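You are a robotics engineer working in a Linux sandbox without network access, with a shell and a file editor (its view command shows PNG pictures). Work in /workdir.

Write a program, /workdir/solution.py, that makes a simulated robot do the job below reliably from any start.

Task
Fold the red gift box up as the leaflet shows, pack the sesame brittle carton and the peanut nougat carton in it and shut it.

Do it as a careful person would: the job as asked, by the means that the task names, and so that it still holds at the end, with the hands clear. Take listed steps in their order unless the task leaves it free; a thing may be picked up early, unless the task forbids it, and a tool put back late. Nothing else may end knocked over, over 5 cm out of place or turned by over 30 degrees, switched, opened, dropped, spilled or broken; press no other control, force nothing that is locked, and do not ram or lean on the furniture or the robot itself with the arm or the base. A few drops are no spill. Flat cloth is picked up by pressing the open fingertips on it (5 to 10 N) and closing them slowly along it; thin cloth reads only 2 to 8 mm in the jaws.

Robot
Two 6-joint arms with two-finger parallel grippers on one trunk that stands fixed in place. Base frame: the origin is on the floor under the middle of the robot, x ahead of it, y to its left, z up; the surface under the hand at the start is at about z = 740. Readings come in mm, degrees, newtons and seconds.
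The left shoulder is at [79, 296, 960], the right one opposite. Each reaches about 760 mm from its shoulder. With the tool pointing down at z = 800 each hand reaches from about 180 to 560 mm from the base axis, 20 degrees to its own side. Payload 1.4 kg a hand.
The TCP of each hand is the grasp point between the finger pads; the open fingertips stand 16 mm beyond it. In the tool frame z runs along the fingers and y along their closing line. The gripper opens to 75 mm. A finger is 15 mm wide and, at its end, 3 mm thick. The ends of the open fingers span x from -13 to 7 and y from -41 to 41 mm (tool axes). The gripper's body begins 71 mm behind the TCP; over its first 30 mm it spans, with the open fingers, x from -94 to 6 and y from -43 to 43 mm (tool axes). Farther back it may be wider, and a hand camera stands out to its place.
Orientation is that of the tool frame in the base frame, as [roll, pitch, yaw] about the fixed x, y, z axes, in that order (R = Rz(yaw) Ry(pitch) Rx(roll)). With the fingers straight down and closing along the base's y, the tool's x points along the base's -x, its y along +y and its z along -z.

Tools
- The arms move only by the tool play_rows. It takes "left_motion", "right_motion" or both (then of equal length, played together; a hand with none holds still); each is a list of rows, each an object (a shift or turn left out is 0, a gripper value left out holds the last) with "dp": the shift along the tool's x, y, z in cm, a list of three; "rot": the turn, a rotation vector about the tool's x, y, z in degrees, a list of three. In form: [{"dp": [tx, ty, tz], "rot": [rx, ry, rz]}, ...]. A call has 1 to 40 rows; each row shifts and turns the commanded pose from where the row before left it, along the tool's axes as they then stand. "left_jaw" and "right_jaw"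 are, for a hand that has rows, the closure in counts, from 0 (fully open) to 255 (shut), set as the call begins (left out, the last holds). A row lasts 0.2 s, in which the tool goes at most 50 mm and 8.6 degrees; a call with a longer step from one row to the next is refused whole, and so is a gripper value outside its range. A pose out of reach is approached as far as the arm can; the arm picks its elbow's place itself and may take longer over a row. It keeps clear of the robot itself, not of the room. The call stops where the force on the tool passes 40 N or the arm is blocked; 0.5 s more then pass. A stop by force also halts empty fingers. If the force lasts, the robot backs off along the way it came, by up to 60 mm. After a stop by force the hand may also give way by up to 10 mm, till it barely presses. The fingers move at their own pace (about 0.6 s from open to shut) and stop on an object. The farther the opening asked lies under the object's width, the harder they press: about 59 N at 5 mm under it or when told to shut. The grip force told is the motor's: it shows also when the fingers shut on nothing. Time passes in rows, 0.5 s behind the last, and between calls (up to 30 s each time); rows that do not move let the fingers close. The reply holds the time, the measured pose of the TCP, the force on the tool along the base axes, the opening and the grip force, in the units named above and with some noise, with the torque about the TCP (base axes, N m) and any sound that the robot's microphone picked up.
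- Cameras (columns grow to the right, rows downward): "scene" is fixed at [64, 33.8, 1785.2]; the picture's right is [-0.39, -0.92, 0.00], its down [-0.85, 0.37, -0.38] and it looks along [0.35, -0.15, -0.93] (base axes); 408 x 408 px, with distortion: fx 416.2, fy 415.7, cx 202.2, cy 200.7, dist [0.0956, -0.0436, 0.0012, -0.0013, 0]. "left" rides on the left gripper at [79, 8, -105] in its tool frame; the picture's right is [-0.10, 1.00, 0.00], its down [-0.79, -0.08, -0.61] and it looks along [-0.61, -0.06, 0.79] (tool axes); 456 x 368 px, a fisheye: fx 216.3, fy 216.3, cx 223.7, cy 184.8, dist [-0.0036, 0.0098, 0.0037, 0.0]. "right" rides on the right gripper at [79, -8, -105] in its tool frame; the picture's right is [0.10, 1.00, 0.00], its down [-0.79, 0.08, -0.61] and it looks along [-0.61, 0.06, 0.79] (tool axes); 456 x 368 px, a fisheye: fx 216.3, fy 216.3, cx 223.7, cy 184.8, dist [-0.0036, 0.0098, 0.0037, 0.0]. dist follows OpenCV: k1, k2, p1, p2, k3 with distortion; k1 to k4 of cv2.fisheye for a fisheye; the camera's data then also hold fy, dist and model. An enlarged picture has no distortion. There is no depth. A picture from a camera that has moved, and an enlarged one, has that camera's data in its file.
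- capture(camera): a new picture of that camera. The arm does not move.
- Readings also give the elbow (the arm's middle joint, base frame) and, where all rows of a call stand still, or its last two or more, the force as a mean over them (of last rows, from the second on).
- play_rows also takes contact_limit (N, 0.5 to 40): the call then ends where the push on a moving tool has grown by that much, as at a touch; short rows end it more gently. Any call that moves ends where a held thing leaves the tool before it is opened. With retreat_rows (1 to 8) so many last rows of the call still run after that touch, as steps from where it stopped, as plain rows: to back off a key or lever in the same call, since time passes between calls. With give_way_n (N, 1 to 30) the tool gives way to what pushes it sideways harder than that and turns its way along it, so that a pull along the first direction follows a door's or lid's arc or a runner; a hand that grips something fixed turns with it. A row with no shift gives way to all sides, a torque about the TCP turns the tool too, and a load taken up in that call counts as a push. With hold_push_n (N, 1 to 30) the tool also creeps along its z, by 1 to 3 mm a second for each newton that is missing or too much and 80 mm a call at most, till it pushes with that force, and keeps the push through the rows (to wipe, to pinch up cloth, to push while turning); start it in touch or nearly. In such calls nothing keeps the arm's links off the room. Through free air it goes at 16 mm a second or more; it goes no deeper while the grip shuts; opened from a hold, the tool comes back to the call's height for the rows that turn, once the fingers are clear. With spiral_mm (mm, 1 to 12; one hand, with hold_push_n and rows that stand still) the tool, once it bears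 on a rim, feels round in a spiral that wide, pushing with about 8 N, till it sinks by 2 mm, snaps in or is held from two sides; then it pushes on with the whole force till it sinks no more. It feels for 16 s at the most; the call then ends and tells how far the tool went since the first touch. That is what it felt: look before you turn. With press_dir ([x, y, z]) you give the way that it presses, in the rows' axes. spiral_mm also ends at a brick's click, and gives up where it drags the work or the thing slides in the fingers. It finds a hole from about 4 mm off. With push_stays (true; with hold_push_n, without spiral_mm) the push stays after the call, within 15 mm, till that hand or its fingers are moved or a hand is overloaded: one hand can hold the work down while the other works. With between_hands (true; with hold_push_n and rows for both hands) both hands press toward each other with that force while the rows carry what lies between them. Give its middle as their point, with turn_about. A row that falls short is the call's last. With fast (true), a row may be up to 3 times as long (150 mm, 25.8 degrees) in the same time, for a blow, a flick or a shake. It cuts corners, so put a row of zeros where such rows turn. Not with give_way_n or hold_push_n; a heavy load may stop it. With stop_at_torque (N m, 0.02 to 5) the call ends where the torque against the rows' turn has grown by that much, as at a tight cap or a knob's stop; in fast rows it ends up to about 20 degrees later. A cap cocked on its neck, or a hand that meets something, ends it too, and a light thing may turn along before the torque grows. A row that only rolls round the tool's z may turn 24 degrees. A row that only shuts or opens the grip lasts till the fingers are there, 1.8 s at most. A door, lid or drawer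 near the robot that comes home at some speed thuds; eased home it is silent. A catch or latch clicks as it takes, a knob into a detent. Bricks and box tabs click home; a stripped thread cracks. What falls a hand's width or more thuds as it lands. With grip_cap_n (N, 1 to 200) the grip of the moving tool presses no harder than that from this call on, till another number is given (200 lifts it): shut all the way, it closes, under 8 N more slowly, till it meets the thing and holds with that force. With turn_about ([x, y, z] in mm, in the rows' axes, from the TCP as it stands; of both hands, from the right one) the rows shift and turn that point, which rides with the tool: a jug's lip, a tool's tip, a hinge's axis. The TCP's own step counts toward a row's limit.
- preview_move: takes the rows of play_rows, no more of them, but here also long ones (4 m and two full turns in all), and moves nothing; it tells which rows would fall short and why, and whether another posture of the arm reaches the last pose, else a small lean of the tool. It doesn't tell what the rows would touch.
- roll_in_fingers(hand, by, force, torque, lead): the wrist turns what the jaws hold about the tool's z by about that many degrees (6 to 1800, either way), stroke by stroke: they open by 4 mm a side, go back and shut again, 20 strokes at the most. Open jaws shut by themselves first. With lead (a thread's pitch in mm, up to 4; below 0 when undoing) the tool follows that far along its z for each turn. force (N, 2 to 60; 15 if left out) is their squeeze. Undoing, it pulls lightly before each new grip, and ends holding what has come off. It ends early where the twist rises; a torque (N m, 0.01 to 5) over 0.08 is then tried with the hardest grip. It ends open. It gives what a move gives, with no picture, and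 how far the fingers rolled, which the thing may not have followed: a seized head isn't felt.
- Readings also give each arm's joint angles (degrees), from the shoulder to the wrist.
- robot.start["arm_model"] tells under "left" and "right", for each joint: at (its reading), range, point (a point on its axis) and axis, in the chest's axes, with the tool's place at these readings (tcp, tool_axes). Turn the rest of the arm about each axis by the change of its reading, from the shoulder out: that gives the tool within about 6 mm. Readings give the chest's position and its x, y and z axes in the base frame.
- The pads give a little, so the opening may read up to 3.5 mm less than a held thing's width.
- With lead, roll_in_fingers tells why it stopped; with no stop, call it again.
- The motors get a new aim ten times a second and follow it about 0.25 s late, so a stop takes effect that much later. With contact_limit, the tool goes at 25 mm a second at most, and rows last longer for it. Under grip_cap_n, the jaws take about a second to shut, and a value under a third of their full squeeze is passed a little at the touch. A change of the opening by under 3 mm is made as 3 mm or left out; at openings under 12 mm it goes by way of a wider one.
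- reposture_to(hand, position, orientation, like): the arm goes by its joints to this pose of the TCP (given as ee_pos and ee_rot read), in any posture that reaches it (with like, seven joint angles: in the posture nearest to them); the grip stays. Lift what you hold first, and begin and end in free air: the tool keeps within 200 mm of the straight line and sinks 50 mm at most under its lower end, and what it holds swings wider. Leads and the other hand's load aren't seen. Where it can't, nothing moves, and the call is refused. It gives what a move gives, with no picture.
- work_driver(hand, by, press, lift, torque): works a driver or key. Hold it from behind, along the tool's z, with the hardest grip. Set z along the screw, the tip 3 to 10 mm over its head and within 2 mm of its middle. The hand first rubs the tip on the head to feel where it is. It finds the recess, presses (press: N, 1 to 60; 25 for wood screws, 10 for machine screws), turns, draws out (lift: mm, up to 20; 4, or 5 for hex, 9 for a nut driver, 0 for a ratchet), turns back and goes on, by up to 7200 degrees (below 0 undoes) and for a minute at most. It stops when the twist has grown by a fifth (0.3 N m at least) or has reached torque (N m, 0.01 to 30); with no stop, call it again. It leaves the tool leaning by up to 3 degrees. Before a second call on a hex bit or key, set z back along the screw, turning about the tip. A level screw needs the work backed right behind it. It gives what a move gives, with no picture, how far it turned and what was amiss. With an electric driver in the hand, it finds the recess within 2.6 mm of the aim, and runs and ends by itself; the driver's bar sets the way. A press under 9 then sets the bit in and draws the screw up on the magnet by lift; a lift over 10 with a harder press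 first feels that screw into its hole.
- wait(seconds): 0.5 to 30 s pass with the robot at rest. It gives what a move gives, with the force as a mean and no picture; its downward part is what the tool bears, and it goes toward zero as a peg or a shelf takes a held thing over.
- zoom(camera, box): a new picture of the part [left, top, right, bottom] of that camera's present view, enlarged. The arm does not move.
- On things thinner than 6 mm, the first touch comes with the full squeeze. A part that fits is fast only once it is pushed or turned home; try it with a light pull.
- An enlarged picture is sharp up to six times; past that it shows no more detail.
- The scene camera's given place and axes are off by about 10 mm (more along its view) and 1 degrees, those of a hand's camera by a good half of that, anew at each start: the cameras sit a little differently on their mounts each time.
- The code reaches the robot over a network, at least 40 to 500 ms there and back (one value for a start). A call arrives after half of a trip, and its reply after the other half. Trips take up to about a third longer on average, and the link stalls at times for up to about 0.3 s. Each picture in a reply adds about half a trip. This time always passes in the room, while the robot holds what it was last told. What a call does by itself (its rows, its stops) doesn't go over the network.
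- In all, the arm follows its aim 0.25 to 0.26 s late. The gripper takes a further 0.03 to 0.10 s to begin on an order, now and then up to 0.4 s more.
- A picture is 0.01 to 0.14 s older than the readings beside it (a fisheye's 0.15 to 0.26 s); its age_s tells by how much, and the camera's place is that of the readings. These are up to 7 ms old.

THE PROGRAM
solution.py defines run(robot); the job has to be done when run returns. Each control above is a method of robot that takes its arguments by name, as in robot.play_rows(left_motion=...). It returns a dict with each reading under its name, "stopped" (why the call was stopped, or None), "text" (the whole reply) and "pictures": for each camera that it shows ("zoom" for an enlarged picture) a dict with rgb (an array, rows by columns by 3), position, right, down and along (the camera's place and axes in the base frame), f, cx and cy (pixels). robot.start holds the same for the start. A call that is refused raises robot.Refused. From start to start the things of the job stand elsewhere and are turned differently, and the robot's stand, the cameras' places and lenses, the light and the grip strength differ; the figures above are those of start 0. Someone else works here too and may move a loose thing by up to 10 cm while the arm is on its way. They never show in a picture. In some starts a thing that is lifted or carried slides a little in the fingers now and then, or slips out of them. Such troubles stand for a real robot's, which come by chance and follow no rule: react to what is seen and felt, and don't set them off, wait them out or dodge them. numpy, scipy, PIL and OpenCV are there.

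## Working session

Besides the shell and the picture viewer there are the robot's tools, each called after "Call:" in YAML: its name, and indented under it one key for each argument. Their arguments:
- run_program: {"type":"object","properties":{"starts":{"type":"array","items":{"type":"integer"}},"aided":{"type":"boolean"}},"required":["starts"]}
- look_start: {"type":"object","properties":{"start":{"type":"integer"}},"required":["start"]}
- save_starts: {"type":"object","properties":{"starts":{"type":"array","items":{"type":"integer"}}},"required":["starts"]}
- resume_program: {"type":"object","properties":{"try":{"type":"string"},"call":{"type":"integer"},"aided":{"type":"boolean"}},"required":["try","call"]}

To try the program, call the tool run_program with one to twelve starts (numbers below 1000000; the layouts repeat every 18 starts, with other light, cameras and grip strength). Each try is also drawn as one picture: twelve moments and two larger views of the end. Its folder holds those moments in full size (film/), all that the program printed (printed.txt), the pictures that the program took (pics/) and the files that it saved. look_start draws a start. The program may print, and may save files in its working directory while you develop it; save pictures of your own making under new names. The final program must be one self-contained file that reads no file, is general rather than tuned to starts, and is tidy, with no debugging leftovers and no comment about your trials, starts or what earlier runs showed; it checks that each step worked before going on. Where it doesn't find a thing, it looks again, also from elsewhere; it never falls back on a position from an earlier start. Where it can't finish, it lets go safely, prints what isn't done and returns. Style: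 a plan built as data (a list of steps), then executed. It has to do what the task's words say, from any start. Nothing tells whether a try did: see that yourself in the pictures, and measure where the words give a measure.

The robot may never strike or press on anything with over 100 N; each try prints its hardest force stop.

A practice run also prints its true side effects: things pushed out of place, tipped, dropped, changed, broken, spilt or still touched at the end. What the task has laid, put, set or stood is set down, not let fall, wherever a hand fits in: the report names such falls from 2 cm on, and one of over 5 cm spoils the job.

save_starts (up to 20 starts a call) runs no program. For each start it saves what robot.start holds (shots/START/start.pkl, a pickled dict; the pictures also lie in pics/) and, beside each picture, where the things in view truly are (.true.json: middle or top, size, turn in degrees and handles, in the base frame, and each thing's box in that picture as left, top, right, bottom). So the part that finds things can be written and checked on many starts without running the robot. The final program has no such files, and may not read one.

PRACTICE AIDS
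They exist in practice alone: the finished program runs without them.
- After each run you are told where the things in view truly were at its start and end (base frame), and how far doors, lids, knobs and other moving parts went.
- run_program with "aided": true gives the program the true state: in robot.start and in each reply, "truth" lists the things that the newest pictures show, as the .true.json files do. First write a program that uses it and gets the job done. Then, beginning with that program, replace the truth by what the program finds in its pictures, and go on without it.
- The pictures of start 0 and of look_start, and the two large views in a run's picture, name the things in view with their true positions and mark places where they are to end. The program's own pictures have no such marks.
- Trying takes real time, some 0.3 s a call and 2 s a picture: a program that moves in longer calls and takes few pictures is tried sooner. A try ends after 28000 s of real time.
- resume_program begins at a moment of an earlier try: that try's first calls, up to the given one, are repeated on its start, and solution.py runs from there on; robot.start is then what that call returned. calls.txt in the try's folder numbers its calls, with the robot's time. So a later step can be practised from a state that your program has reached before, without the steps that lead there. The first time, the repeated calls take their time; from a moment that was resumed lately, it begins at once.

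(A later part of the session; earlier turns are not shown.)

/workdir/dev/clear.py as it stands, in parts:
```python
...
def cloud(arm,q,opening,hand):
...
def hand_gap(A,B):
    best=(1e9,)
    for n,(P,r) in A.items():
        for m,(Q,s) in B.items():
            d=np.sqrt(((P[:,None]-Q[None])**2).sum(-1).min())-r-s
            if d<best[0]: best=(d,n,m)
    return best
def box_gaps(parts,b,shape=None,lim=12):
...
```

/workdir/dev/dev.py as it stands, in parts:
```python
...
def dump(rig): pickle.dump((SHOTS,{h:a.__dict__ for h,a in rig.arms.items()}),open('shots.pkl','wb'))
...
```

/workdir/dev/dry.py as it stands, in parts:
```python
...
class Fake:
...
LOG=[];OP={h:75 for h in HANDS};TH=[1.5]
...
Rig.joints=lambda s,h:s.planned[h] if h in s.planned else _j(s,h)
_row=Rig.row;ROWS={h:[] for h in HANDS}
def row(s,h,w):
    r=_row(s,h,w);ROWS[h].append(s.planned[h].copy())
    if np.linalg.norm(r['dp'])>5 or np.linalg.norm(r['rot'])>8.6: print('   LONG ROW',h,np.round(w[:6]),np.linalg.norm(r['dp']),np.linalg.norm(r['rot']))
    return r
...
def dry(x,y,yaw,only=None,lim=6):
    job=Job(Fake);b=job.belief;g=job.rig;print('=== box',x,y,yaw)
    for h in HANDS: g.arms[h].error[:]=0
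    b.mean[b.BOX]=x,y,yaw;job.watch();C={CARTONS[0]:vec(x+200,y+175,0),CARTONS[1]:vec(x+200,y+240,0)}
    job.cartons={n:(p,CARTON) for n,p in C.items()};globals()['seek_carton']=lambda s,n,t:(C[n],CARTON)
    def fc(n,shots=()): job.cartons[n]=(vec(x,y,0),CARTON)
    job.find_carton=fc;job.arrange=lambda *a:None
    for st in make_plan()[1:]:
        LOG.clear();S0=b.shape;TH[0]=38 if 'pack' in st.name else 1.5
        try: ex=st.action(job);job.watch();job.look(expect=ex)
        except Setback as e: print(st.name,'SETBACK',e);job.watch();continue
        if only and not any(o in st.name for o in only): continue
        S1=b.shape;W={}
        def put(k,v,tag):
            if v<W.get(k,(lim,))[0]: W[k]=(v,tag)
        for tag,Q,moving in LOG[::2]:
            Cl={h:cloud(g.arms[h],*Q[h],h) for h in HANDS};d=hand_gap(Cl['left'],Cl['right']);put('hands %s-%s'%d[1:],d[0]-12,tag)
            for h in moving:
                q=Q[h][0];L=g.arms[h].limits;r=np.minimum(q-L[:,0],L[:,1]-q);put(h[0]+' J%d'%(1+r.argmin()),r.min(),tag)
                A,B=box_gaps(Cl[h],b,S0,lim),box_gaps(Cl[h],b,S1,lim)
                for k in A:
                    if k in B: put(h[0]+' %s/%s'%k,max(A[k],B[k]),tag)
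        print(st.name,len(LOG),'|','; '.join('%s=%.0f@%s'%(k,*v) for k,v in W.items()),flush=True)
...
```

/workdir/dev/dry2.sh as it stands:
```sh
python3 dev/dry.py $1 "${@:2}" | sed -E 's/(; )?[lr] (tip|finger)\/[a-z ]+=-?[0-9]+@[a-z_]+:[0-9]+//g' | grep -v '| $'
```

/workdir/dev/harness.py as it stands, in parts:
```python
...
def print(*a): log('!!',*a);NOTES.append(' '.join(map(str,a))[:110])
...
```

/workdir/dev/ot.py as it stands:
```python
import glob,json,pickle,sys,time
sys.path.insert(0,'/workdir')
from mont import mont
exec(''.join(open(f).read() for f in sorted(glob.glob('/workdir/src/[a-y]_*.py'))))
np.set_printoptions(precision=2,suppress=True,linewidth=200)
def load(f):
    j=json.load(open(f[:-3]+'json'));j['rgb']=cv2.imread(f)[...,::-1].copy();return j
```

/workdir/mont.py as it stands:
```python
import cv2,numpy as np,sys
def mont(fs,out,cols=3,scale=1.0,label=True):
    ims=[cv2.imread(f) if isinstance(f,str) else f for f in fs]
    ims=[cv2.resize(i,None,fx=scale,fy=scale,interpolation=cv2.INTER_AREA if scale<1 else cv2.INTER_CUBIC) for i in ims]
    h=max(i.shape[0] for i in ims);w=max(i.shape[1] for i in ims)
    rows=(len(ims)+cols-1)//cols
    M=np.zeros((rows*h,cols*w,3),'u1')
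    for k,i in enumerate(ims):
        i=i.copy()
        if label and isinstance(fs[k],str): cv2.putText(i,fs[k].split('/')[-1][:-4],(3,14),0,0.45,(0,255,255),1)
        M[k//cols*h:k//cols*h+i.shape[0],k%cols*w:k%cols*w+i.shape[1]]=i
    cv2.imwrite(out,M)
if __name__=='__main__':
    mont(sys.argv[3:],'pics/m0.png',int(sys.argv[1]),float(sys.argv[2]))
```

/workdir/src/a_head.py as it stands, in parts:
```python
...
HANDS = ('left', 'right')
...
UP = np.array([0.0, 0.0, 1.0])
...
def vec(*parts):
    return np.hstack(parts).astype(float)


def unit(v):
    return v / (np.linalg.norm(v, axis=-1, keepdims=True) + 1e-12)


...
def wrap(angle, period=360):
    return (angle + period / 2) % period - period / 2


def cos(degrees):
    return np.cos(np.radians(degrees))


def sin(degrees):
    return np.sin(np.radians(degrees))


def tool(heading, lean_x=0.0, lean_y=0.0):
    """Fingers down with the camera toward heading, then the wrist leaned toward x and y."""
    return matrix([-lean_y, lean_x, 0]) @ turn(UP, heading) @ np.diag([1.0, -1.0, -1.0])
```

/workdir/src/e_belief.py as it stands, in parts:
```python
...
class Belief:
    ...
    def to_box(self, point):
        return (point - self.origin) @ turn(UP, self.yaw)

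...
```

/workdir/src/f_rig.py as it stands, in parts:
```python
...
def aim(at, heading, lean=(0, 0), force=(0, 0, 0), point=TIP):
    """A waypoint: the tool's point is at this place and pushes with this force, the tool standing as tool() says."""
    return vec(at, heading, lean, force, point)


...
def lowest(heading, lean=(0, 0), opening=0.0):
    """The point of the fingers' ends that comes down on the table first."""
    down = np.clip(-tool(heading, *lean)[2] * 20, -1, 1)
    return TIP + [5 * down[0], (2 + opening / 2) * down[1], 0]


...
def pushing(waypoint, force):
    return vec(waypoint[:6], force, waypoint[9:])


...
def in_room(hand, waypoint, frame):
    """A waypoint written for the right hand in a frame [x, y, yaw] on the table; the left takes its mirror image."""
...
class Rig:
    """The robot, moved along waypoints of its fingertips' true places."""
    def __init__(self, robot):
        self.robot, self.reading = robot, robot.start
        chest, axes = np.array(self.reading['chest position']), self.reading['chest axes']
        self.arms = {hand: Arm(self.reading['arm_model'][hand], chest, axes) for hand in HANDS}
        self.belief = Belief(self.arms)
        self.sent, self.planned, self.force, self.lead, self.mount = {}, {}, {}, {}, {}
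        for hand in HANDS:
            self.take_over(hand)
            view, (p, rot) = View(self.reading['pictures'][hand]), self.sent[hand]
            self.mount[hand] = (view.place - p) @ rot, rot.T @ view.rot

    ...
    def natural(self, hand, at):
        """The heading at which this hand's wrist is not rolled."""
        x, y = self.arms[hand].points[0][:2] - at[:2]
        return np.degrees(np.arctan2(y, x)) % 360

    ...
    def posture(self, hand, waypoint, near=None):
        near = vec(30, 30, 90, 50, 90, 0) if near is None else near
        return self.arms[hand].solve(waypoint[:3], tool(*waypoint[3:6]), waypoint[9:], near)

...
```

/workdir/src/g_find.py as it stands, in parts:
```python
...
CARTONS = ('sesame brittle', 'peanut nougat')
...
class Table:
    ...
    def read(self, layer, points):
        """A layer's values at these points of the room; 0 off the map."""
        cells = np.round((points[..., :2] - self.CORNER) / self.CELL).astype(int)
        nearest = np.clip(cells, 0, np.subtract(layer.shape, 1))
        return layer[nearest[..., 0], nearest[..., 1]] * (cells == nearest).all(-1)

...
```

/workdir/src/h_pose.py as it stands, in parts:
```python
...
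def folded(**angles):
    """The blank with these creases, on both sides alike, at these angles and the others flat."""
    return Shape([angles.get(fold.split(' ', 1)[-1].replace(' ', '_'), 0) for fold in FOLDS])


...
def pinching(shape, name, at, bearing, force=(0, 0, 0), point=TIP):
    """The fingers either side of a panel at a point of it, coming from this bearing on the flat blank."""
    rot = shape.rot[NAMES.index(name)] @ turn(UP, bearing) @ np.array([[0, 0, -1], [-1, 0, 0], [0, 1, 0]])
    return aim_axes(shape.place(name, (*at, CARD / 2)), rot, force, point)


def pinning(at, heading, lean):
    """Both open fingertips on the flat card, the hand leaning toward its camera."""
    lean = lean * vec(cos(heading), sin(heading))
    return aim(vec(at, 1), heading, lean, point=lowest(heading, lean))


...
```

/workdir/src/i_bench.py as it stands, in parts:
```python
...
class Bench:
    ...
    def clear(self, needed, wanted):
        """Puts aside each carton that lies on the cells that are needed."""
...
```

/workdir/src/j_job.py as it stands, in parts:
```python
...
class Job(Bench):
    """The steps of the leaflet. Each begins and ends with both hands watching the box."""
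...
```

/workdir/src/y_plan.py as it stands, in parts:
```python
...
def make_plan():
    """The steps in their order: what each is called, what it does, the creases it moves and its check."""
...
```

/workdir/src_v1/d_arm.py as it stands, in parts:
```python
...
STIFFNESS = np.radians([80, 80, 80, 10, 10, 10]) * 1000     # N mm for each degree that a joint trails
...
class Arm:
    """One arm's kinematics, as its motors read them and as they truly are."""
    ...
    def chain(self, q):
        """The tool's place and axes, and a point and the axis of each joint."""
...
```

```bash
cd /workdir && cat > dev/fitbody.py <<'E'
exec(open('/workdir/dev/ot.py').read());exec(open('/workdir/dev/clear.py').read())
import re,collections
OUT,A=pickle.load(open('/workdir/runs/058_start3/probe.pkl','rb'))
arms={}
for h in HANDS: a=arms[h]=Arm.__new__(Arm);a.__dict__.update(A[h])
D=collections.defaultdict(list);why=collections.Counter()
for kind,Q,t in OUT:
    m=re.search(r'row (\d+)[\d, ]*\(row \d+: ([^;]*);',t)
    why[kind,m and m.group(2),m and m.group(1)=='1']+=1
    if m and int(m.group(1))>1: D[kind,m.group(2)].append({h:Q[h][int(m.group(1))-1] for h in Q})
print(why)
pickle.dump(dict(D),open('/workdir/dev/bound.pkl','wb'))
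B=D['body',"the arm would meet the robot's body"]
for q in B[:25]:
    p,R,P,Z=arms['right'].chain(q['right']);C=cloud(arms['right'],q['right'],75,'right')
    print(p.round(),'j4',P[3].round(),'j5',P[4].round(),'body',(p+R@vec(-44,0,-130)).round(),{k:int(v[0][:,0].min()-v[1]) for k,v in C.items()})
E
python3 dev/fitbody.py
```

```text
Counter({('arms', None, None): 398, ('body', "the arm would meet the robot's body", False): 275, ('arms', 'the arm would meet the other arm', False): 93, ('body', None, None): 75, ('arms', "the arm would meet the robot's body", True): 9})
[ 175. -195.  880.] j4 [ 206. -225. 1120.] j5 [ 249. -203. 1050.] body [ 212. -208. 1012.] {'tip': 135, 'finger': 126, 'plate': 139, 'body': 179, 'stalk': 126, 'cam': 107, 'j5': 219, 'j4': 163, 'fore': -45}
[303. -79. 784.] j4 [ 249.  -52. 1018.] j5 [281.  -8. 954.] body [276. -44. 914.] {'tip': 279, 'finger': 247, 'plate': 235, 'body': 216, 'stalk': 177, 'cam': 152, 'j5': 248, 'j4': 205, 'fore': 100}
[ 250. -125.  788.] j4 [ 263.  -72. 1028.] j5 [280. -54. 948.] body [247. -85. 920.] {'tip': 203, 'finger': 153, 'plate': 165, 'body': 211, 'stalk': 261, 'cam': 316, 'j5': 248, 'j4': 220, 'fore': 101}
[220. -10. 858.] j4 [ 128. -140. 1044.] j5 [ 160.  -66. 1020.] body [159. -67. 967.] {'tip': 170, 'finger': 98, 'plate': 103, 'body': 112, 'stalk': 174, 'cam': 224, 'j5': 122, 'j4': 85, 'fore': 17}
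[ 274. -182.  859.] j4 [ 115. -208. 1021.] j5 [ 154. -142.  988.] body [ 165. -162.  939.] {'tip': 234, 'finger': 160, 'plate': 147, 'body': 90, 'stalk': 173, 'cam': 193, 'j5': 117, 'j4': 71, 'fore': -10}
[217. -75. 843.] j4 [ 158. -157. 1066.] j5 [ 200.  -96. 1026.] body [ 188. -105.  974.] {'tip': 168, 'finger': 136, 'plate': 147, 'body': 146, 'stalk': 184, 'cam': 184, 'j5': 164, 'j4': 115, 'fore': 3}
[266.   5. 791.] j4 [155.  76. 976.] j5 [165. 114. 902.] body [179.  70. 875.] {'tip': 225, 'finger': 171, 'plate': 163, 'body': 110, 'stalk': 179, 'cam': 178, 'j5': 128, 'j4': 112, 'fore': 68}
[ 230. -124.  797.] j4 [ 220.  -76. 1035.] j5 [244. -41. 963.] body [227. -75. 925.] {'tip': 183, 'finger': 159, 'plate': 171, 'body': 187, 'stalk': 178, 'cam': 165, 'j5': 211, 'j4': 177, 'fore': 74}
[186.  24. 891.] j4 [ 115. -129. 1069.] j5 [ 140.  -50. 1053.] body [139. -47. 999.] {'tip': 135, 'finger': 73, 'plate': 82, 'body': 98, 'stalk': 152, 'cam': 193, 'j5': 102, 'j4': 72, 'fore': 12}
[ 183. -155.  891.] j4 [ 173. -275. 1089.] j5 [ 230. -263. 1028.] body [ 197. -252.  987.] {'tip': 142, 'finger': 124, 'plate': 132, 'body': 158, 'stalk': 111, 'cam': 80, 'j5': 199, 'j4': 129, 'fore': -96}
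[ 182. -129.  868.] j4 [ 217. -249. 1058.] j5 [ 267. -233.  992.] body [ 228. -223.  957.] {'tip': 153, 'finger': 149, 'plate': 156, 'body': 194, 'stalk': 116, 'cam': 84, 'j5': 236, 'j4': 173, 'fore': -8}
[216. -16. 868.] j4 [ 132. -203. 1001.] j5 [ 182. -136.  994.] body [ 187. -129.  941.] {'tip': 192, 'finger': 159, 'plate': 147, 'body': 126, 'stalk': 91, 'cam': 62, 'j5': 144, 'j4': 88, 'fore': 19}
[225. -85. 854.] j4 [ 125. -130. 1068.] j5 [ 150.  -65. 1021.] body [153. -86. 972.] {'tip': 175, 'finger': 112, 'plate': 113, 'body': 97, 'stalk': 161, 'cam': 187, 'j5': 114, 'j4': 82, 'fore': 12}
[ 184. -112.  779.] j4 [ 199. -203.  999.] j5 [ 247. -169.  939.] body [ 218. -177.  895.] {'tip': 159, 'finger': 151, 'plate': 155, 'body': 184, 'stalk': 103, 'cam': 71, 'j5': 215, 'j4': 155, 'fore': 61}
[ 265. -165.  838.] j4 [ 117. -198. 1014.] j5 [ 155. -131.  980.] body [ 166. -150.  931.] {'tip': 224, 'finger': 160, 'plate': 150, 'body': 93, 'stalk': 169, 'cam': 178, 'j5': 119, 'j4': 74, 'fore': 4}
[305.  -8. 793.] j4 [ 252.   37. 1024.] j5 [275.  77. 954.] body [274.  35. 920.] {'tip': 284, 'finger': 251, 'plate': 238, 'body': 212, 'stalk': 176, 'cam': 151, 'j5': 241, 'j4': 209, 'fore': 108}
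[225.  52. 861.] j4 [ 141.  136. 1063.] j5 [147. 166. 985.] body [161. 121. 961.] {'tip': 185, 'finger': 139, 'plate': 134, 'body': 97, 'stalk': 134, 'cam': 122, 'j5': 110, 'j4': 99, 'fore': 56}
[282.  34. 796.] j4 [ 185.  -49. 1003.] j5 [218.  16. 962.] body [213.   3. 910.] {'tip': 235, 'finger': 154, 'plate': 156, 'body': 166, 'stalk': 233, 'cam': 295, 'j5': 181, 'j4': 142, 'fore': 74}
[ 195. -106.  823.] j4 [ 208. -163. 1058.] j5 [ 251. -121.  999.] body [ 225. -133.  954.] {'tip': 157, 'finger': 145, 'plate': 156, 'body': 192, 'stalk': 131, 'cam': 110, 'j5': 219, 'j4': 164, 'fore': 27}
[207. -38. 821.] j4 [ 218.  -13. 1065.] j5 [238.  25. 992.] body [216.  -7. 955.] {'tip': 160, 'finger': 146, 'plate': 164, 'body': 184, 'stalk': 210, 'cam': 206, 'j5': 204, 'j4': 175, 'fore': 75}
[319. -82. 779.] j4 [ 185. -180.  959.] j5 [ 244. -123.  940.] body [ 252. -132.  888.] {'tip': 304, 'finger': 261, 'plate': 238, 'body': 176, 'stalk': 174, 'cam': 149, 'j5': 207, 'j4': 141, 'fore': 104}
[ 278. -141.  774.] j4 [ 188. -210.  992.] j5 [ 245. -171.  944.] body [ 223. -174.  895.] {'tip': 228, 'finger': 155, 'plate': 161, 'body': 180, 'stalk': 240, 'cam': 297, 'j5': 211, 'j4': 144, 'fore': 62}
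[280. -41. 770.] j4 [ 271.  -40. 1016.] j5 [299.  -5. 945.] body [284. -41. 907.] {'tip': 252, 'finger': 230, 'plate': 228, 'body': 237, 'stalk': 178, 'cam': 146, 'j5': 266, 'j4': 227, 'fore': 114}
[210.  42. 790.] j4 [ 217.   35. 1035.] j5 [239.  83. 969.] body [227.  53. 926.] {'tip': 172, 'finger': 154, 'plate': 162, 'body': 189, 'stalk': 137, 'cam': 117, 'j5': 204, 'j4': 174, 'fore': 88}
[ 313. -163.  768.] j4 [ 200. -196.  981.] j5 [ 259. -152.  942.] body [ 257. -174.  893.] {'tip': 286, 'finger': 243, 'plate': 227, 'body': 186, 'stalk': 177, 'cam': 150, 'j5': 225, 'j4': 156, 'fore': 85}
```

```bash
cd /workdir && cat > dev/fitbody2.py <<'E'
exec(open('/workdir/dev/ot.py').read());exec(open('/workdir/dev/clear.py').read())
from scipy.optimize import least_squares
OUT,A=pickle.load(open('/workdir/runs/058_start3/probe.pkl','rb'));D=pickle.load(open('/workdir/dev/bound.pkl','rb'))
arms={}
for h in HANDS: a=arms[h]=Arm.__new__(Arm);a.__dict__.update(A[h])
B=D['body',"the arm would meet the robot's body"]
C=[cloud(arms['right'],q['right'],75,'right') for q in B];K=[k for k in C[0]]
def sd(P,X0,Z0,Z1):
    d=np.c_[P[:,0]-X0,np.maximum(Z0-P[:,2],P[:,2]-Z1)]
    return (np.linalg.norm(np.maximum(d,0),axis=1)+np.minimum(d.max(1),0)).min()
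def each(x): return np.array([[sd(c[k][0],*x[:3])-c[k][1]-x[3+i] for i,k in enumerate(K)] for c in C])
def res(x): return np.r_[each(x).min(1),0.2*x[3:]]
best=min((least_squares(res,np.r_[148,z0,z1,np.zeros(len(K))],loss='soft_l1',f_scale=3) for z0 in(800,860,890) for z1 in(930,950)),key=lambda r:r.cost)
x=best.x;e=each(x);print(x[:3],dict(zip(K,x[3:].round())),np.percentile(e.min(1),[2,10,50,90,98]),np.bincount(e.argmin(1)))
for i in np.argsort(-np.abs(e.min(1)))[:8]: print(K[e[i].argmin()],e[i].min().round(),arms['right'].chain(B[i]['right'])[0].round())
P=D['arms','the arm would meet the other arm'];import collections;G=collections.defaultdict(list)
for q in P:
    d=hand_gap(*[cloud(arms[h],q[h],75,h) for h in HANDS]);G[tuple(sorted(d[1:]))].append(round(d[0]))
for k,v in G.items(): print(k,sorted(v))
E
python3 dev/fitbody2.py
```

```text
[322.62 909.88 883.28] {'tip': np.float64(14.0), 'finger': np.float64(14.0), 'plate': np.float64(14.0), 'body': np.float64(-14.0), 'stalk': np.float64(9.0), 'cam': np.float64(-5.0), 'j5': np.float64(-23.0), 'j4': np.float64(-13.0), 'fore': np.float64(0.0)} [-1.15 -0.41 -0.15  0.59  2.35] [ 11  67 122  45  23   5   1   1]
plate 10.0 [229. -24. 820.]
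plate 7.0 [235. -25. 815.]
finger 4.0 [207. -38. 821.]
plate 3.0 [200. -26. 795.]
body 3.0 [ 296. -191.  770.]
finger 3.0 [ 211. -188.  830.]
plate 2.0 [223.  52. 815.]
body 2.0 [307. -88. 769.]
('body', 'finger') [-18, -18, -16, -14, -10, -6, -5, -3, -3, -2, -2, 0, 3]
('fore', 'j5') [-18, -12, -12, 1, 3, 3]
('j5', 'j5') [-14, -13, -11, -11, -11, -9, -8, -8, -8, -8, -6, -5, -4, -3, -2, -2, -2, -1, -1, 1, 2, 2, 3]
('finger', 'j5') [-7, -7, -3, -3, -3, -1, -1, 0, 0, 3, 4, 5, 7, 7, 8, 10]
('body', 'plate') [-18, -18, -11, -7, -6]
('finger', 'tip') [2, 3]
('j5', 'plate') [-10, -7, -6, -4, -4, -3, 3]
('plate', 'tip') [3]
('body', 'tip') [8]
('finger', 'j4') [10]
('j4', 'j5') [3, 6, 6, 7, 9]
('cam', 'j5') [-6, -4, -1]
('finger', 'finger') [1, 2, 4]
('finger', 'plate') [3, 4, 4]
('body', 'cam') [-7]
('body', 'j5') [3, 9]
('plate', 'plate') [3]
```

```bash
cd /workdir && sed -i 's/loss=.soft_l1.,f_scale=3)/loss="soft_l1",f_scale=3,bounds=(np.r_[100,700,925,[-25]*len(K)],np.r_[170,900,990,[25]*len(K)]))/' dev/fitbody2.py && python3 dev/fitbody2.py | head -9 | sed 's/np.float64//g'
```

```text
[170.   892.34 925.  ] {'tip': (-13.0), 'finger': (-15.0), 'plate': (-11.0), 'body': (-25.0), 'stalk': (-17.0), 'cam': (-25.0), 'j5': (-22.0), 'j4': (22.0), 'fore': (0.0)} [-25.92  -9.17  -1.23  20.45  40.9 ] [  4  19 106  12  24  44   4  62]
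cam 47.0 [310.  55. 812.]
finger 46.0 [ 227. -130.  791.]
stalk 45.0 [311. -14. 814.]
cam 43.0 [303. -79. 784.]
j4 -42.0 [ 312. -100.  789.]
j4 42.0 [308. -44. 788.]
j4 41.0 [ 245. -173.  774.]
cam 41.0 [305.  -8. 793.]
```

```bash
cd /workdir && cat > dev/fitbody3.py <<'E'
exec(open('/workdir/dev/fitbody2.py').read().split('def sd')[0])
im=np.full((700,1100,3),255,'u1');col={'tip':(0,0,0),'finger':(0,0,0),'plate':(255,0,0),'body':(0,160,0),'stalk':(200,0,200),'cam':(0,0,255),'j5':(0,160,255),'j4':(160,160,0)}
for k in ['j4','j5','body','plate','finger','tip','stalk','cam']:
  for c in C:
    P,r=c[k]
    for p in P:
        cv2.circle(im,(int(p[0]*2),int((1080-p[2])*2)),max(1,int(r*2)),col[k],1)
        if 860<p[2]<935: cv2.circle(im,(int(600+p[0]*1.5),int((200-p[1])*1.5)),max(1,int(r*1.5)),col[k],1)
for x in(100,150,200): cv2.line(im,(2*x,0),(2*x,700),(128,128,128));cv2.line(im,(int(600+1.5*x),0),(int(600+1.5*x),700),(128,128,128))
for z in(800,850,900,950): cv2.line(im,(0,(1080-z)*2),(600,(1080-z)*2),(128,128,128));cv2.putText(im,str(z),(0,(1080-z)*2),0,.5,(0,0,0))
cv2.imwrite('/workdir/pics/m0.png',im)
E
python3 dev/fitbody3.py
```

```text
(no output)
```

View /workdir/pics/m0.png

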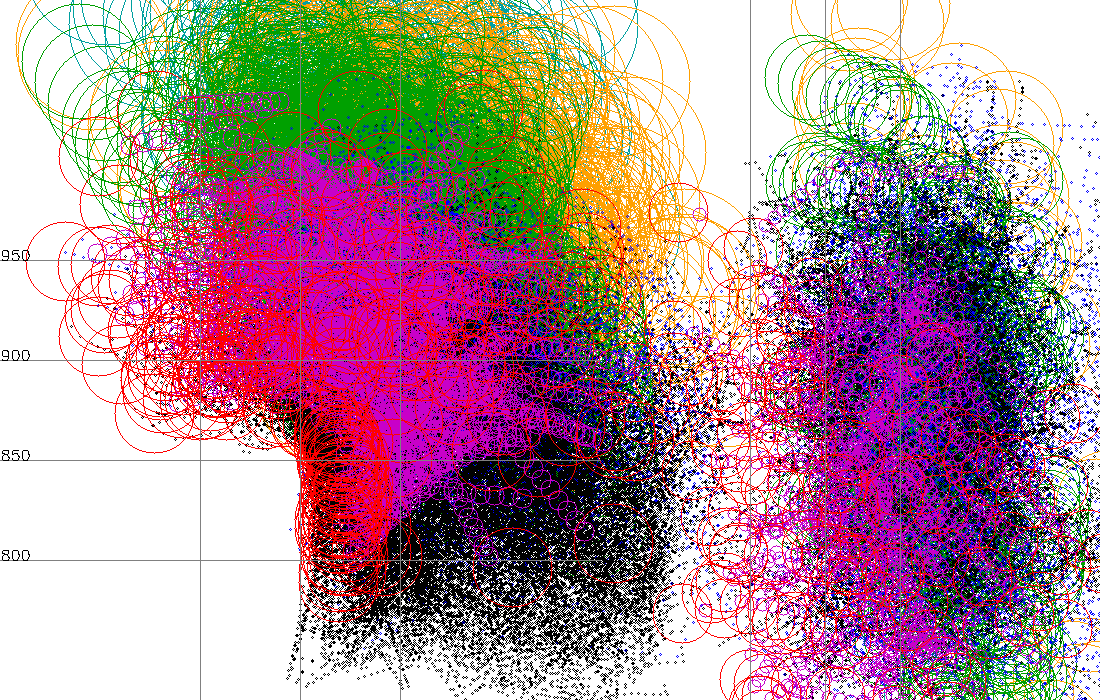

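```bash
cd /workdir && sed -i 's/np.r_\[100,700,925,/np.r_[100,600,840,/; s/np.r_\[170,900,990,/np.r_[170,830,900,/; s/for z0 in(800,860,890) for z1 in(930,950)/for z0 in(740,790) for z1 in(865,)/' dev/fitbody2.py && python3 dev/fitbody2.py | head -9 | sed 's/np.float64//g'
```

```text
[168.85 778.16 869.86] {'tip': (-13.0), 'finger': (-12.0), 'plate': (-18.0), 'body': (-21.0), 'stalk': (-6.0), 'cam': (-18.0), 'j5': (-23.0), 'j4': (0.0), 'fore': (0.0)} [-3.83 -2.59 -0.34  3.59 20.57] [ 49 156   9   3   1  56   1]
tip 37.0 [ 213. -164.  915.]
tip 32.0 [ 178. -157.  907.]
finger 29.0 [ 224. -196.  909.]
tip 28.0 [ 166. -195.  916.]
cam 27.0 [ 210. -127.  873.]
tip 24.0 [ 164. -195.  912.]
tip 17.0 [ 210. -149.  891.]
tip 14.0 [ 175. -195.  880.]
```

```bash
cd /workdir && cat > dev/topv.py <<'E'
exec(open('/workdir/dev/ot.py').read())
ims=[]
for s in map(int,sys.argv[1:]):
    j=load(f'/workdir/shots/{s}/pics/000_scene.png');R=np.array([j['right'],j['down'],j['along']]);p=np.array(j['position'])
    T=json.load(open(f'/workdir/shots/{s}/pics/000_scene.true.json'))
    X,Y=np.meshgrid(np.arange(760,100,-1.5),np.arange(330,-400,-1.5),indexing='ij');P=np.dstack([X,Y,0*X+740])
    K=np.array([[j['f'],0,j['cx']],[0,j.get('fy',j['f']),j['cy']],[0,0,1]])
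    u=cv2.projectPoints(((P-p)@R.T).reshape(-1,1,3),np.zeros(3),np.zeros(3),K,np.array(j['dist'],float))[0].reshape(*X.shape,2).astype('f4')
    im=cv2.remap(j['rgb'][...,::-1].copy(),u[...,0],u[...,1],cv2.INTER_CUBIC)
    for x in range(150,750,50): cv2.line(im,(0,int((760-x)/1.5)),(12,int((760-x)/1.5)),(255,0,0));cv2.putText(im,str(x),(12,int((760-x)/1.5)+4),0,.35,(255,0,0))
    cv2.line(im,(0,int(160/1.5)),(999,int(160/1.5)),(255,0,0));cv2.line(im,(220,0),(220,999),(255,0,0));cv2.putText(im,str(s),(440,430),0,.7,(0,255,255),2)
    ims.append(im)
cv2.imwrite('/workdir/pics/m0.png',np.vstack([np.hstack(ims[i:i+3]) for i in range(0,len(ims),3)]))
E
python3 dev/topv.py 1 3 4 8 16 6
```

```text
(no output)
```

View /workdir/pics/m0.png

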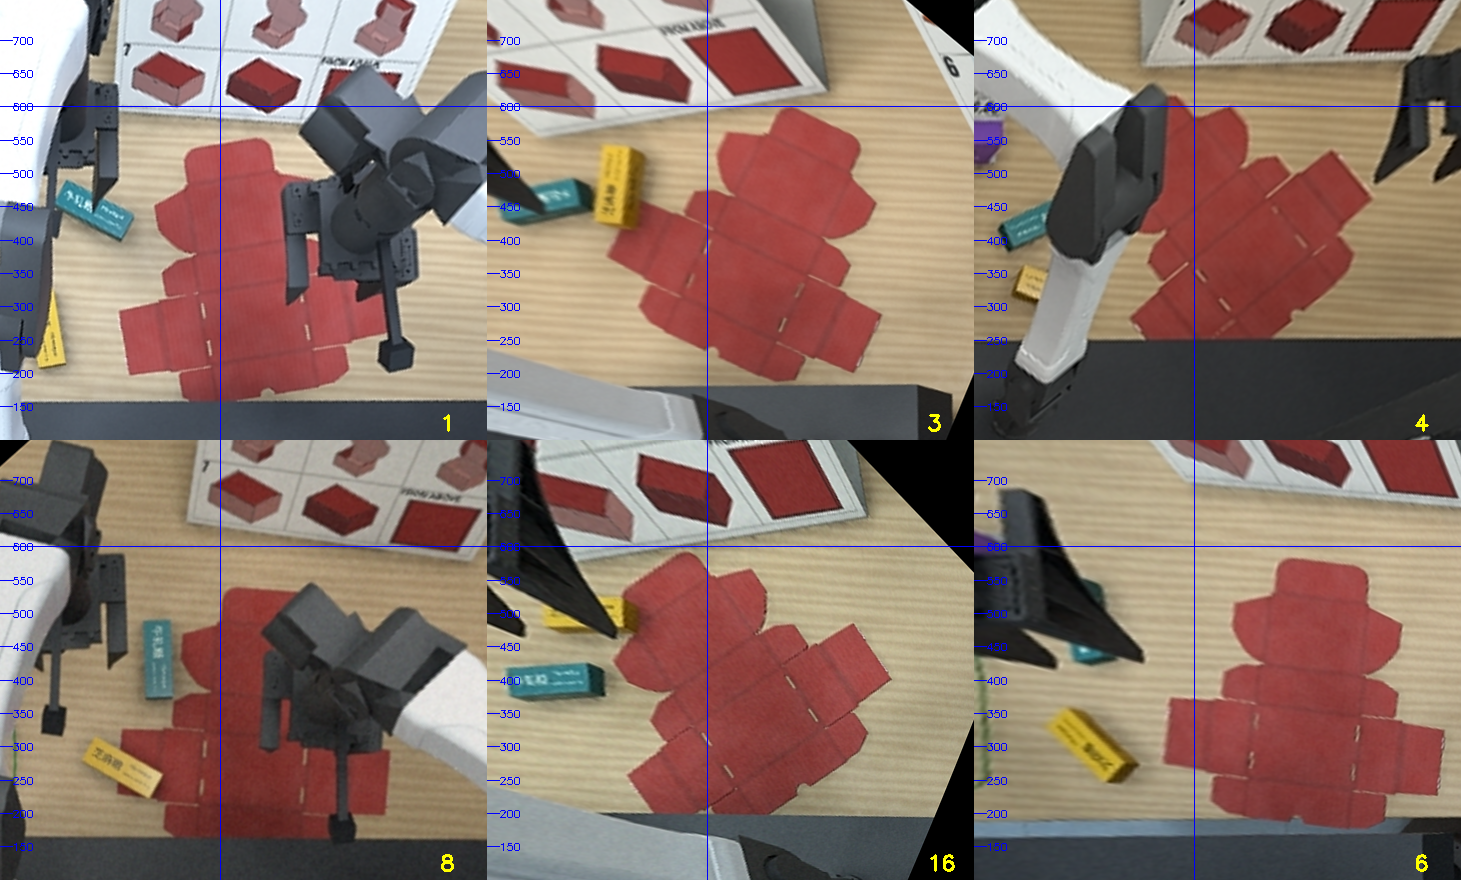

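```bash
cd /workdir && python3 - <<'E'
s=open('dev/dry.py').read()
s=s.replace("r=_row(s,h,w);ROWS[h].append(s.planned[h].copy())","r=_row(s,h,w);ROWS[h].append(s.planned[h].copy());a=s.arms[h];q=s.planned[h];p,R,P,Z=a.chain(q);CMD[h][tuple(q)]=np.clip(q+np.cross(Z,p+R@w[9:]-P)@w[6:9]/STIFFNESS,*a.limits.T)")
s=s.replace("_row=Rig.row;","_row=Rig.row;CMD={h:{} for h in HANDS};")
s=s.replace("""d=hand_gap(Cl['left'],Cl['right']);put('hands %s-%s'%d[1:],d[0]-12,tag)""","""Cm={h:cloud(g.arms[h],CMD[h].get(tuple(Q[h][0]),Q[h][0]),Q[h][1],h) for h in HANDS}
            d=min(hand_gap(Cl['left'],Cl['right']),hand_gap(Cm['left'],Cm['right']));put('hands',d[0]-12,tag+'(%s-%s)'%d[1:])
            for h in moving: d=body_gap(Cm[h]);put(h[0]+' BODY',d[0]-20,tag+'(%s)'%d[1])""")
s=s.replace("C={CARTONS[0]:vec(x+200,y+175,0),CARTONS[1]:vec(x+200,y+240,0)}","C={CARTONS[0]:vec(x+150,y+175,0),CARTONS[1]:vec(x+120,y+240,0)}")
s=s.replace("""        LOG.clear();S0""","""        if only and not any(o in n.name for o in only for n in PLAN[PLAN.index(st):]): break
        LOG.clear();S0""").replace("for st in make_plan()[1:]:","PLAN=make_plan()\n    for st in PLAN[1:]:")
open('dev/dry.py','w').write(s)
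open('dev/clear.py','a').write('''
def body_gap(C):
    o=[]
    for k,e in dict(tip=-13,finger=-12,plate=-18,body=-21,stalk=-6,cam=-18,j5=-20).items():
        P,r=C[k];d=np.c_[P[:,0]-168.85,np.maximum(778-P[:,2],P[:,2]-870)]
        o.append(((np.linalg.norm(np.maximum(d,0),axis=1)+np.minimum(d.max(1),0)).min()-r-e,k))
    return min(o)
''')
E
nproc; (for p in 305,0,-90 317,0,-60 317,0,-120; do bash dev/dry2.sh $p "raise the back" "lift" > /tmp/d_$p.txt 2>&1 & done; for p in 350,0,-90 380,0,-90; do bash dev/dry2.sh $p > /tmp/d_$p.txt 2>&1 & done; wait); cat /tmp/d_*.txt; rm /tmp/d_*
```

```text
2
=== box 305.0 0.0 -90.0
lift the front wall 93 | l BODY=-25@prise:1466(plate); hands=-10@prise:1466(finger-finger)
raise the back wall 164 | r BODY=-21@bend:1437(cam)
=== box 317.0 0.0 -120.0
lift the front wall 94 | l BODY=-12@prise:1466(finger); hands=0@prise:1470(tip-finger)
raise the back wall 172 | l J6=2@unpin:1430; r BODY=-44@bend:1437(cam)
Traceback (most recent call last):
  File "/workdir/dev/dry.py", line 42, in dry
    try: ex=st.action(job);job.watch();job.look(expect=ex)
            ~~~~~~~~~^^^^^
  File "<string>", line 1520, in raise_back_wall
  File "<string>", line 722, in go
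  File "/workdir/dev/dry.py", line 23, in move
    _move(s,paths,**k);n=max(map(len,ROWS.values()));f=sys._getframe(1)
    ~~~~~^^^^^^^^^^^^^
  File "<string>", line 701, in move
  File "/workdir/dev/dry.py", line 16, in row
    r=_row(s,h,w);ROWS[h].append(s.planned[h].copy());a=s.arms[h];q=s.planned[h];p,R,P,Z=a.chain(q);CMD[h][tuple(q)]=np.clip(q+np.cross(Z,p+R@w[9:]-P)@w[6:9]/STIFFNESS,*a.limits.T)
  File "<string>", line 673, in row
Setback: the right hand cannot reach [495.  -1. 793. 213.  -2. -55.]

During handling of the above exception, another exception occurred:

Traceback (most recent call last):
  File "/workdir/dev/dry.py", line 59, in <module>
    for a in sys.argv[1].split('/'): dry(*map(float,a.split(',')),only=sys.argv[2:])
                                     ~~~^^^^^^^^^^^^^^^^^^^^^^^^^^^^^^^^^^^^^^^^^^^^
  File "/workdir/dev/dry.py", line 43, in dry
    except Setback as e: print(st.name,'SETBACK',e);job.watch();continue
                                                    ~~~~~~~~~^^
  File "<string>", line 1118, in watch
  File "<string>", line 722, in go
  File "/workdir/dev/dry.py", line 23, in move
    _move(s,paths,**k);n=max(map(len,ROWS.values()));f=sys._getframe(1)
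    ~~~~~^^^^^^^^^^^^^
  File "<string>", line 701, in move
  File "/workdir/dev/dry.py", line 16, in row
    r=_row(s,h,w);ROWS[h].append(s.planned[h].copy());a=s.arms[h];q=s.planned[h];p,R,P,Z=a.chain(q);CMD[h][tuple(q)]=np.clip(q+np.cross(Z,p+R@w[9:]-P)@w[6:9]/STIFFNESS,*a.limits.T)
  File "<string>", line 673, in row
Setback: the right hand cannot reach [474. -15. 776. 213.   7. -44.]
=== box 317.0 0.0 -60.0
lift the front wall 96 | hands=-29@prise:1474(j5-fore); l BODY=-42@prise:1466(cam)
raise the back wall SETBACK the right hand cannot reach [495.  -1. 793. 213.  -2. -55.]
=== box 350.0 0.0 -90.0
lift the front wall 93 | hands=-11@prise:1470(tip-finger)
raise the front wall 79 | r BODY=-26@raise_front_wall:1537(plate)
=== box 380.0 0.0 -90.0
lift the front wall 93 | hands=-10@prise:1470(finger-plate)
raise the front wall 79 | r BODY=-5@raise_front_wall:1536(plate)
fold the wings 113 | l J4=0@fold_wings:1653
```

```bash
cd /workdir && cat > dev/s1.py <<'E'
exec(open('/workdir/dev/dry.py').read().split('def dry')[0])
job=Job(Fake);g=job.rig;b=job.belief
for h in HANDS: g.arms[h].error[:]=0
def cmd(h,w,frame,op,near=None):
    w=in_room(h,w,frame);w[3]=g.natural(h,w)+wrap(w[3]-g.natural(h,w));q=g.posture(h,w,near)
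    if q is None: return None
    a=g.arms[h];p,R,P,Z=a.chain(q);qc=np.clip(q+np.cross(Z,p+R@w[9:]-P)@w[6:9]/STIFFNESS,*a.limits.T)
    return a.room(q),cloud(a,qc,op,h),cloud(a,q,op,h)
if __name__=='__main__':
  for wing in(20,30,42):
    for bearing in(25,35,48,60):
        o=[]
        for cx in(295,385,415):
            b.mean[b.BOX]=cx,0,-90;room=body=gap=99
            for back in(85,109,132,143):
                lid=np.interp(back,[70,146],[87,103])-back;S=folded(back=back,lid=lid,wing=wing)
                f=lambda k:pinching(folded(back=k,lid=np.interp(k,[70,146],[87,103])-k,wing=wing),'right wing',(98,166),bearing,(0,0,0),vec(0,0,8))
                r=cmd('right',pushing(f(back),6*unit((f(back+1)-f(back-1))[:3])),b.pose,2)
                if r is None: room=-9;continue
                room=min(room,r[0]);body=min(body,body_gap(r[1])[0])
                G=box_gaps(r[2],b,S,30);gap=min([gap]+[v for k,v in G.items() if k[0] not in('tip','finger')])
            o.append('cx%d room %.0f body %.0f gap %.0f'%(cx,room,body,gap))
        print(wing,bearing,' | '.join(o))
E
python3 dev/s1.py
```

```text
20 25 cx295 room 0 body 31 gap 99 | cx385 room 18 body 99 gap 99 | cx415 room 25 body 99 gap 99
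20 35 cx295 room 4 body 18 gap 99 | cx385 room 23 body 99 gap 99 | cx415 room 30 body 99 gap 99
20 48 cx295 room 14 body 21 gap 23 | cx385 room 31 body 99 gap 23 | cx415 room 38 body 99 gap 23
20 60 cx295 room 24 body 31 gap 6 | cx385 room 41 body 99 gap 6 | cx415 room 48 body 99 gap 6
30 25 cx295 room 0 body 23 gap 99 | cx385 room 12 body 86 gap 29 | cx415 room 18 body 99 gap 29
30 35 cx295 room 0 body 11 gap 99 | cx385 room 17 body 86 gap 99 | cx415 room 24 body 99 gap 99
30 48 cx295 room 11 body 2 gap 23 | cx385 room 27 body 84 gap 23 | cx415 room 33 body 99 gap 23
30 60 cx295 room 22 body 7 gap 4 | cx385 room 38 body 89 gap 4 | cx415 room 44 body 99 gap 4
42 25 cx295 room -9 body -3 gap 99 | cx385 room 0 body 59 gap 23 | cx415 room 5 body 82 gap 22
42 35 cx295 room 0 body -14 gap 99 | cx385 room 13 body 58 gap 99 | cx415 room 20 body 86 gap 99
42 48 cx295 room 9 body -25 gap 21 | cx385 room 24 body 56 gap 21 | cx415 room 30 body 84 gap 21
42 60 cx295 room 22 body -1 gap 5 | cx385 room 36 body 61 gap 5 | cx415 room 42 body 90 gap 5
```

```bash
cd /workdir && cat > dev/s2.py <<'E'
exec(open('/workdir/dev/s1.py').read().split("if __name__")[0])
def pr(x,leanx,op,angle,force,outw=0):
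    out=vec(0,-1,0);lean=vec(leanx,0)+7*out[:2];point=lowest(0,lean);point[1]=op/2*np.sign(tool(0)[:,1]@out)
    a=max(0,angle-8);return aim(vec(x,-111.8,0)+(58.3*(cos(angle)-1)+outw)*out+58.3*sin(angle)*UP,0,lean,(2-force*sin(a))*UP*(force>0)-force*cos(a)*out,point)
for x,lx,op,px,pl in[(30,18,30,5,28),(40,26,30,5,34),(45,30,30,5,36),(45,30,40,5,36),(45,34,30,0,38),(50,34,30,5,38)]:
    o=[]
    for pose in[(317,0,-120),(310,0,-125),(350,0,-90),(385,0,-90),(425,0,-90)]:
        b.mean[b.BOX]=pose;P=cmd('right',pushing(pinning((px,60),0,pl),(0,-3,-15)),b.pose,75);room=P[0];body=body_gap(P[1])[0];hg=99
        tab=min(b.to_box(P[2]['cam'][0])[0,2]-20,99)
        for a,f,ow in[(0,0,6),(0,10,0),(20,10,0),(40,10,0),(56,10,0)]:
            r=cmd('left',pr(x,lx,op,a,f,ow),b.pose,op)
            if r is None: room=-9;continue
            room=min(room,r[0]);body=min(body,body_gap(r[1])[0]);hg=min(hg,hand_gap(r[1],P[1])[0]);tab=min(tab,b.to_box(r[2]['cam'][0])[0,2]-20)
        o.append('r%.0f b%.0f h%.0f t%.0f'%(room,body,hg,tab))
    print(x,lx,op,px,pl,' | '.join(o))
E
python3 dev/s2.py
```

```text
30 18 30 5 28 r34 b7 h1 t65 | r33 b5 h2 t65 | r43 b38 h0 t65 | r48 b73 h1 t65 | r50 b113 h2 t65
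40 26 30 5 34 r31 b19 h29 t50 | r32 b18 h36 t50 | r33 b38 h1 t50 | r39 b73 h2 t50 | r47 b113 h5 t50
45 30 30 5 36 r30 b26 h45 t45 | r31 b26 h50 t45 | r29 b38 h6 t45 | r35 b73 h5 t45 | r43 b113 h8 t45
45 30 40 5 36 r32 b26 h43 t45 | r31 b26 h42 t45 | r30 b40 h6 t45 | r36 b75 h5 t45 | r44 b115 h8 t45
45 34 30 0 38 r30 b30 h51 t40 | r28 b30 h57 t40 | r26 b38 h7 t40 | r32 b73 h7 t40 | r40 b113 h10 t40
50 34 30 5 38 r30 b32 h61 t40 | r27 b33 h64 t40 | r25 b38 h16 t40 | r31 b73 h16 t40 | r39 b113 h19 t40
```

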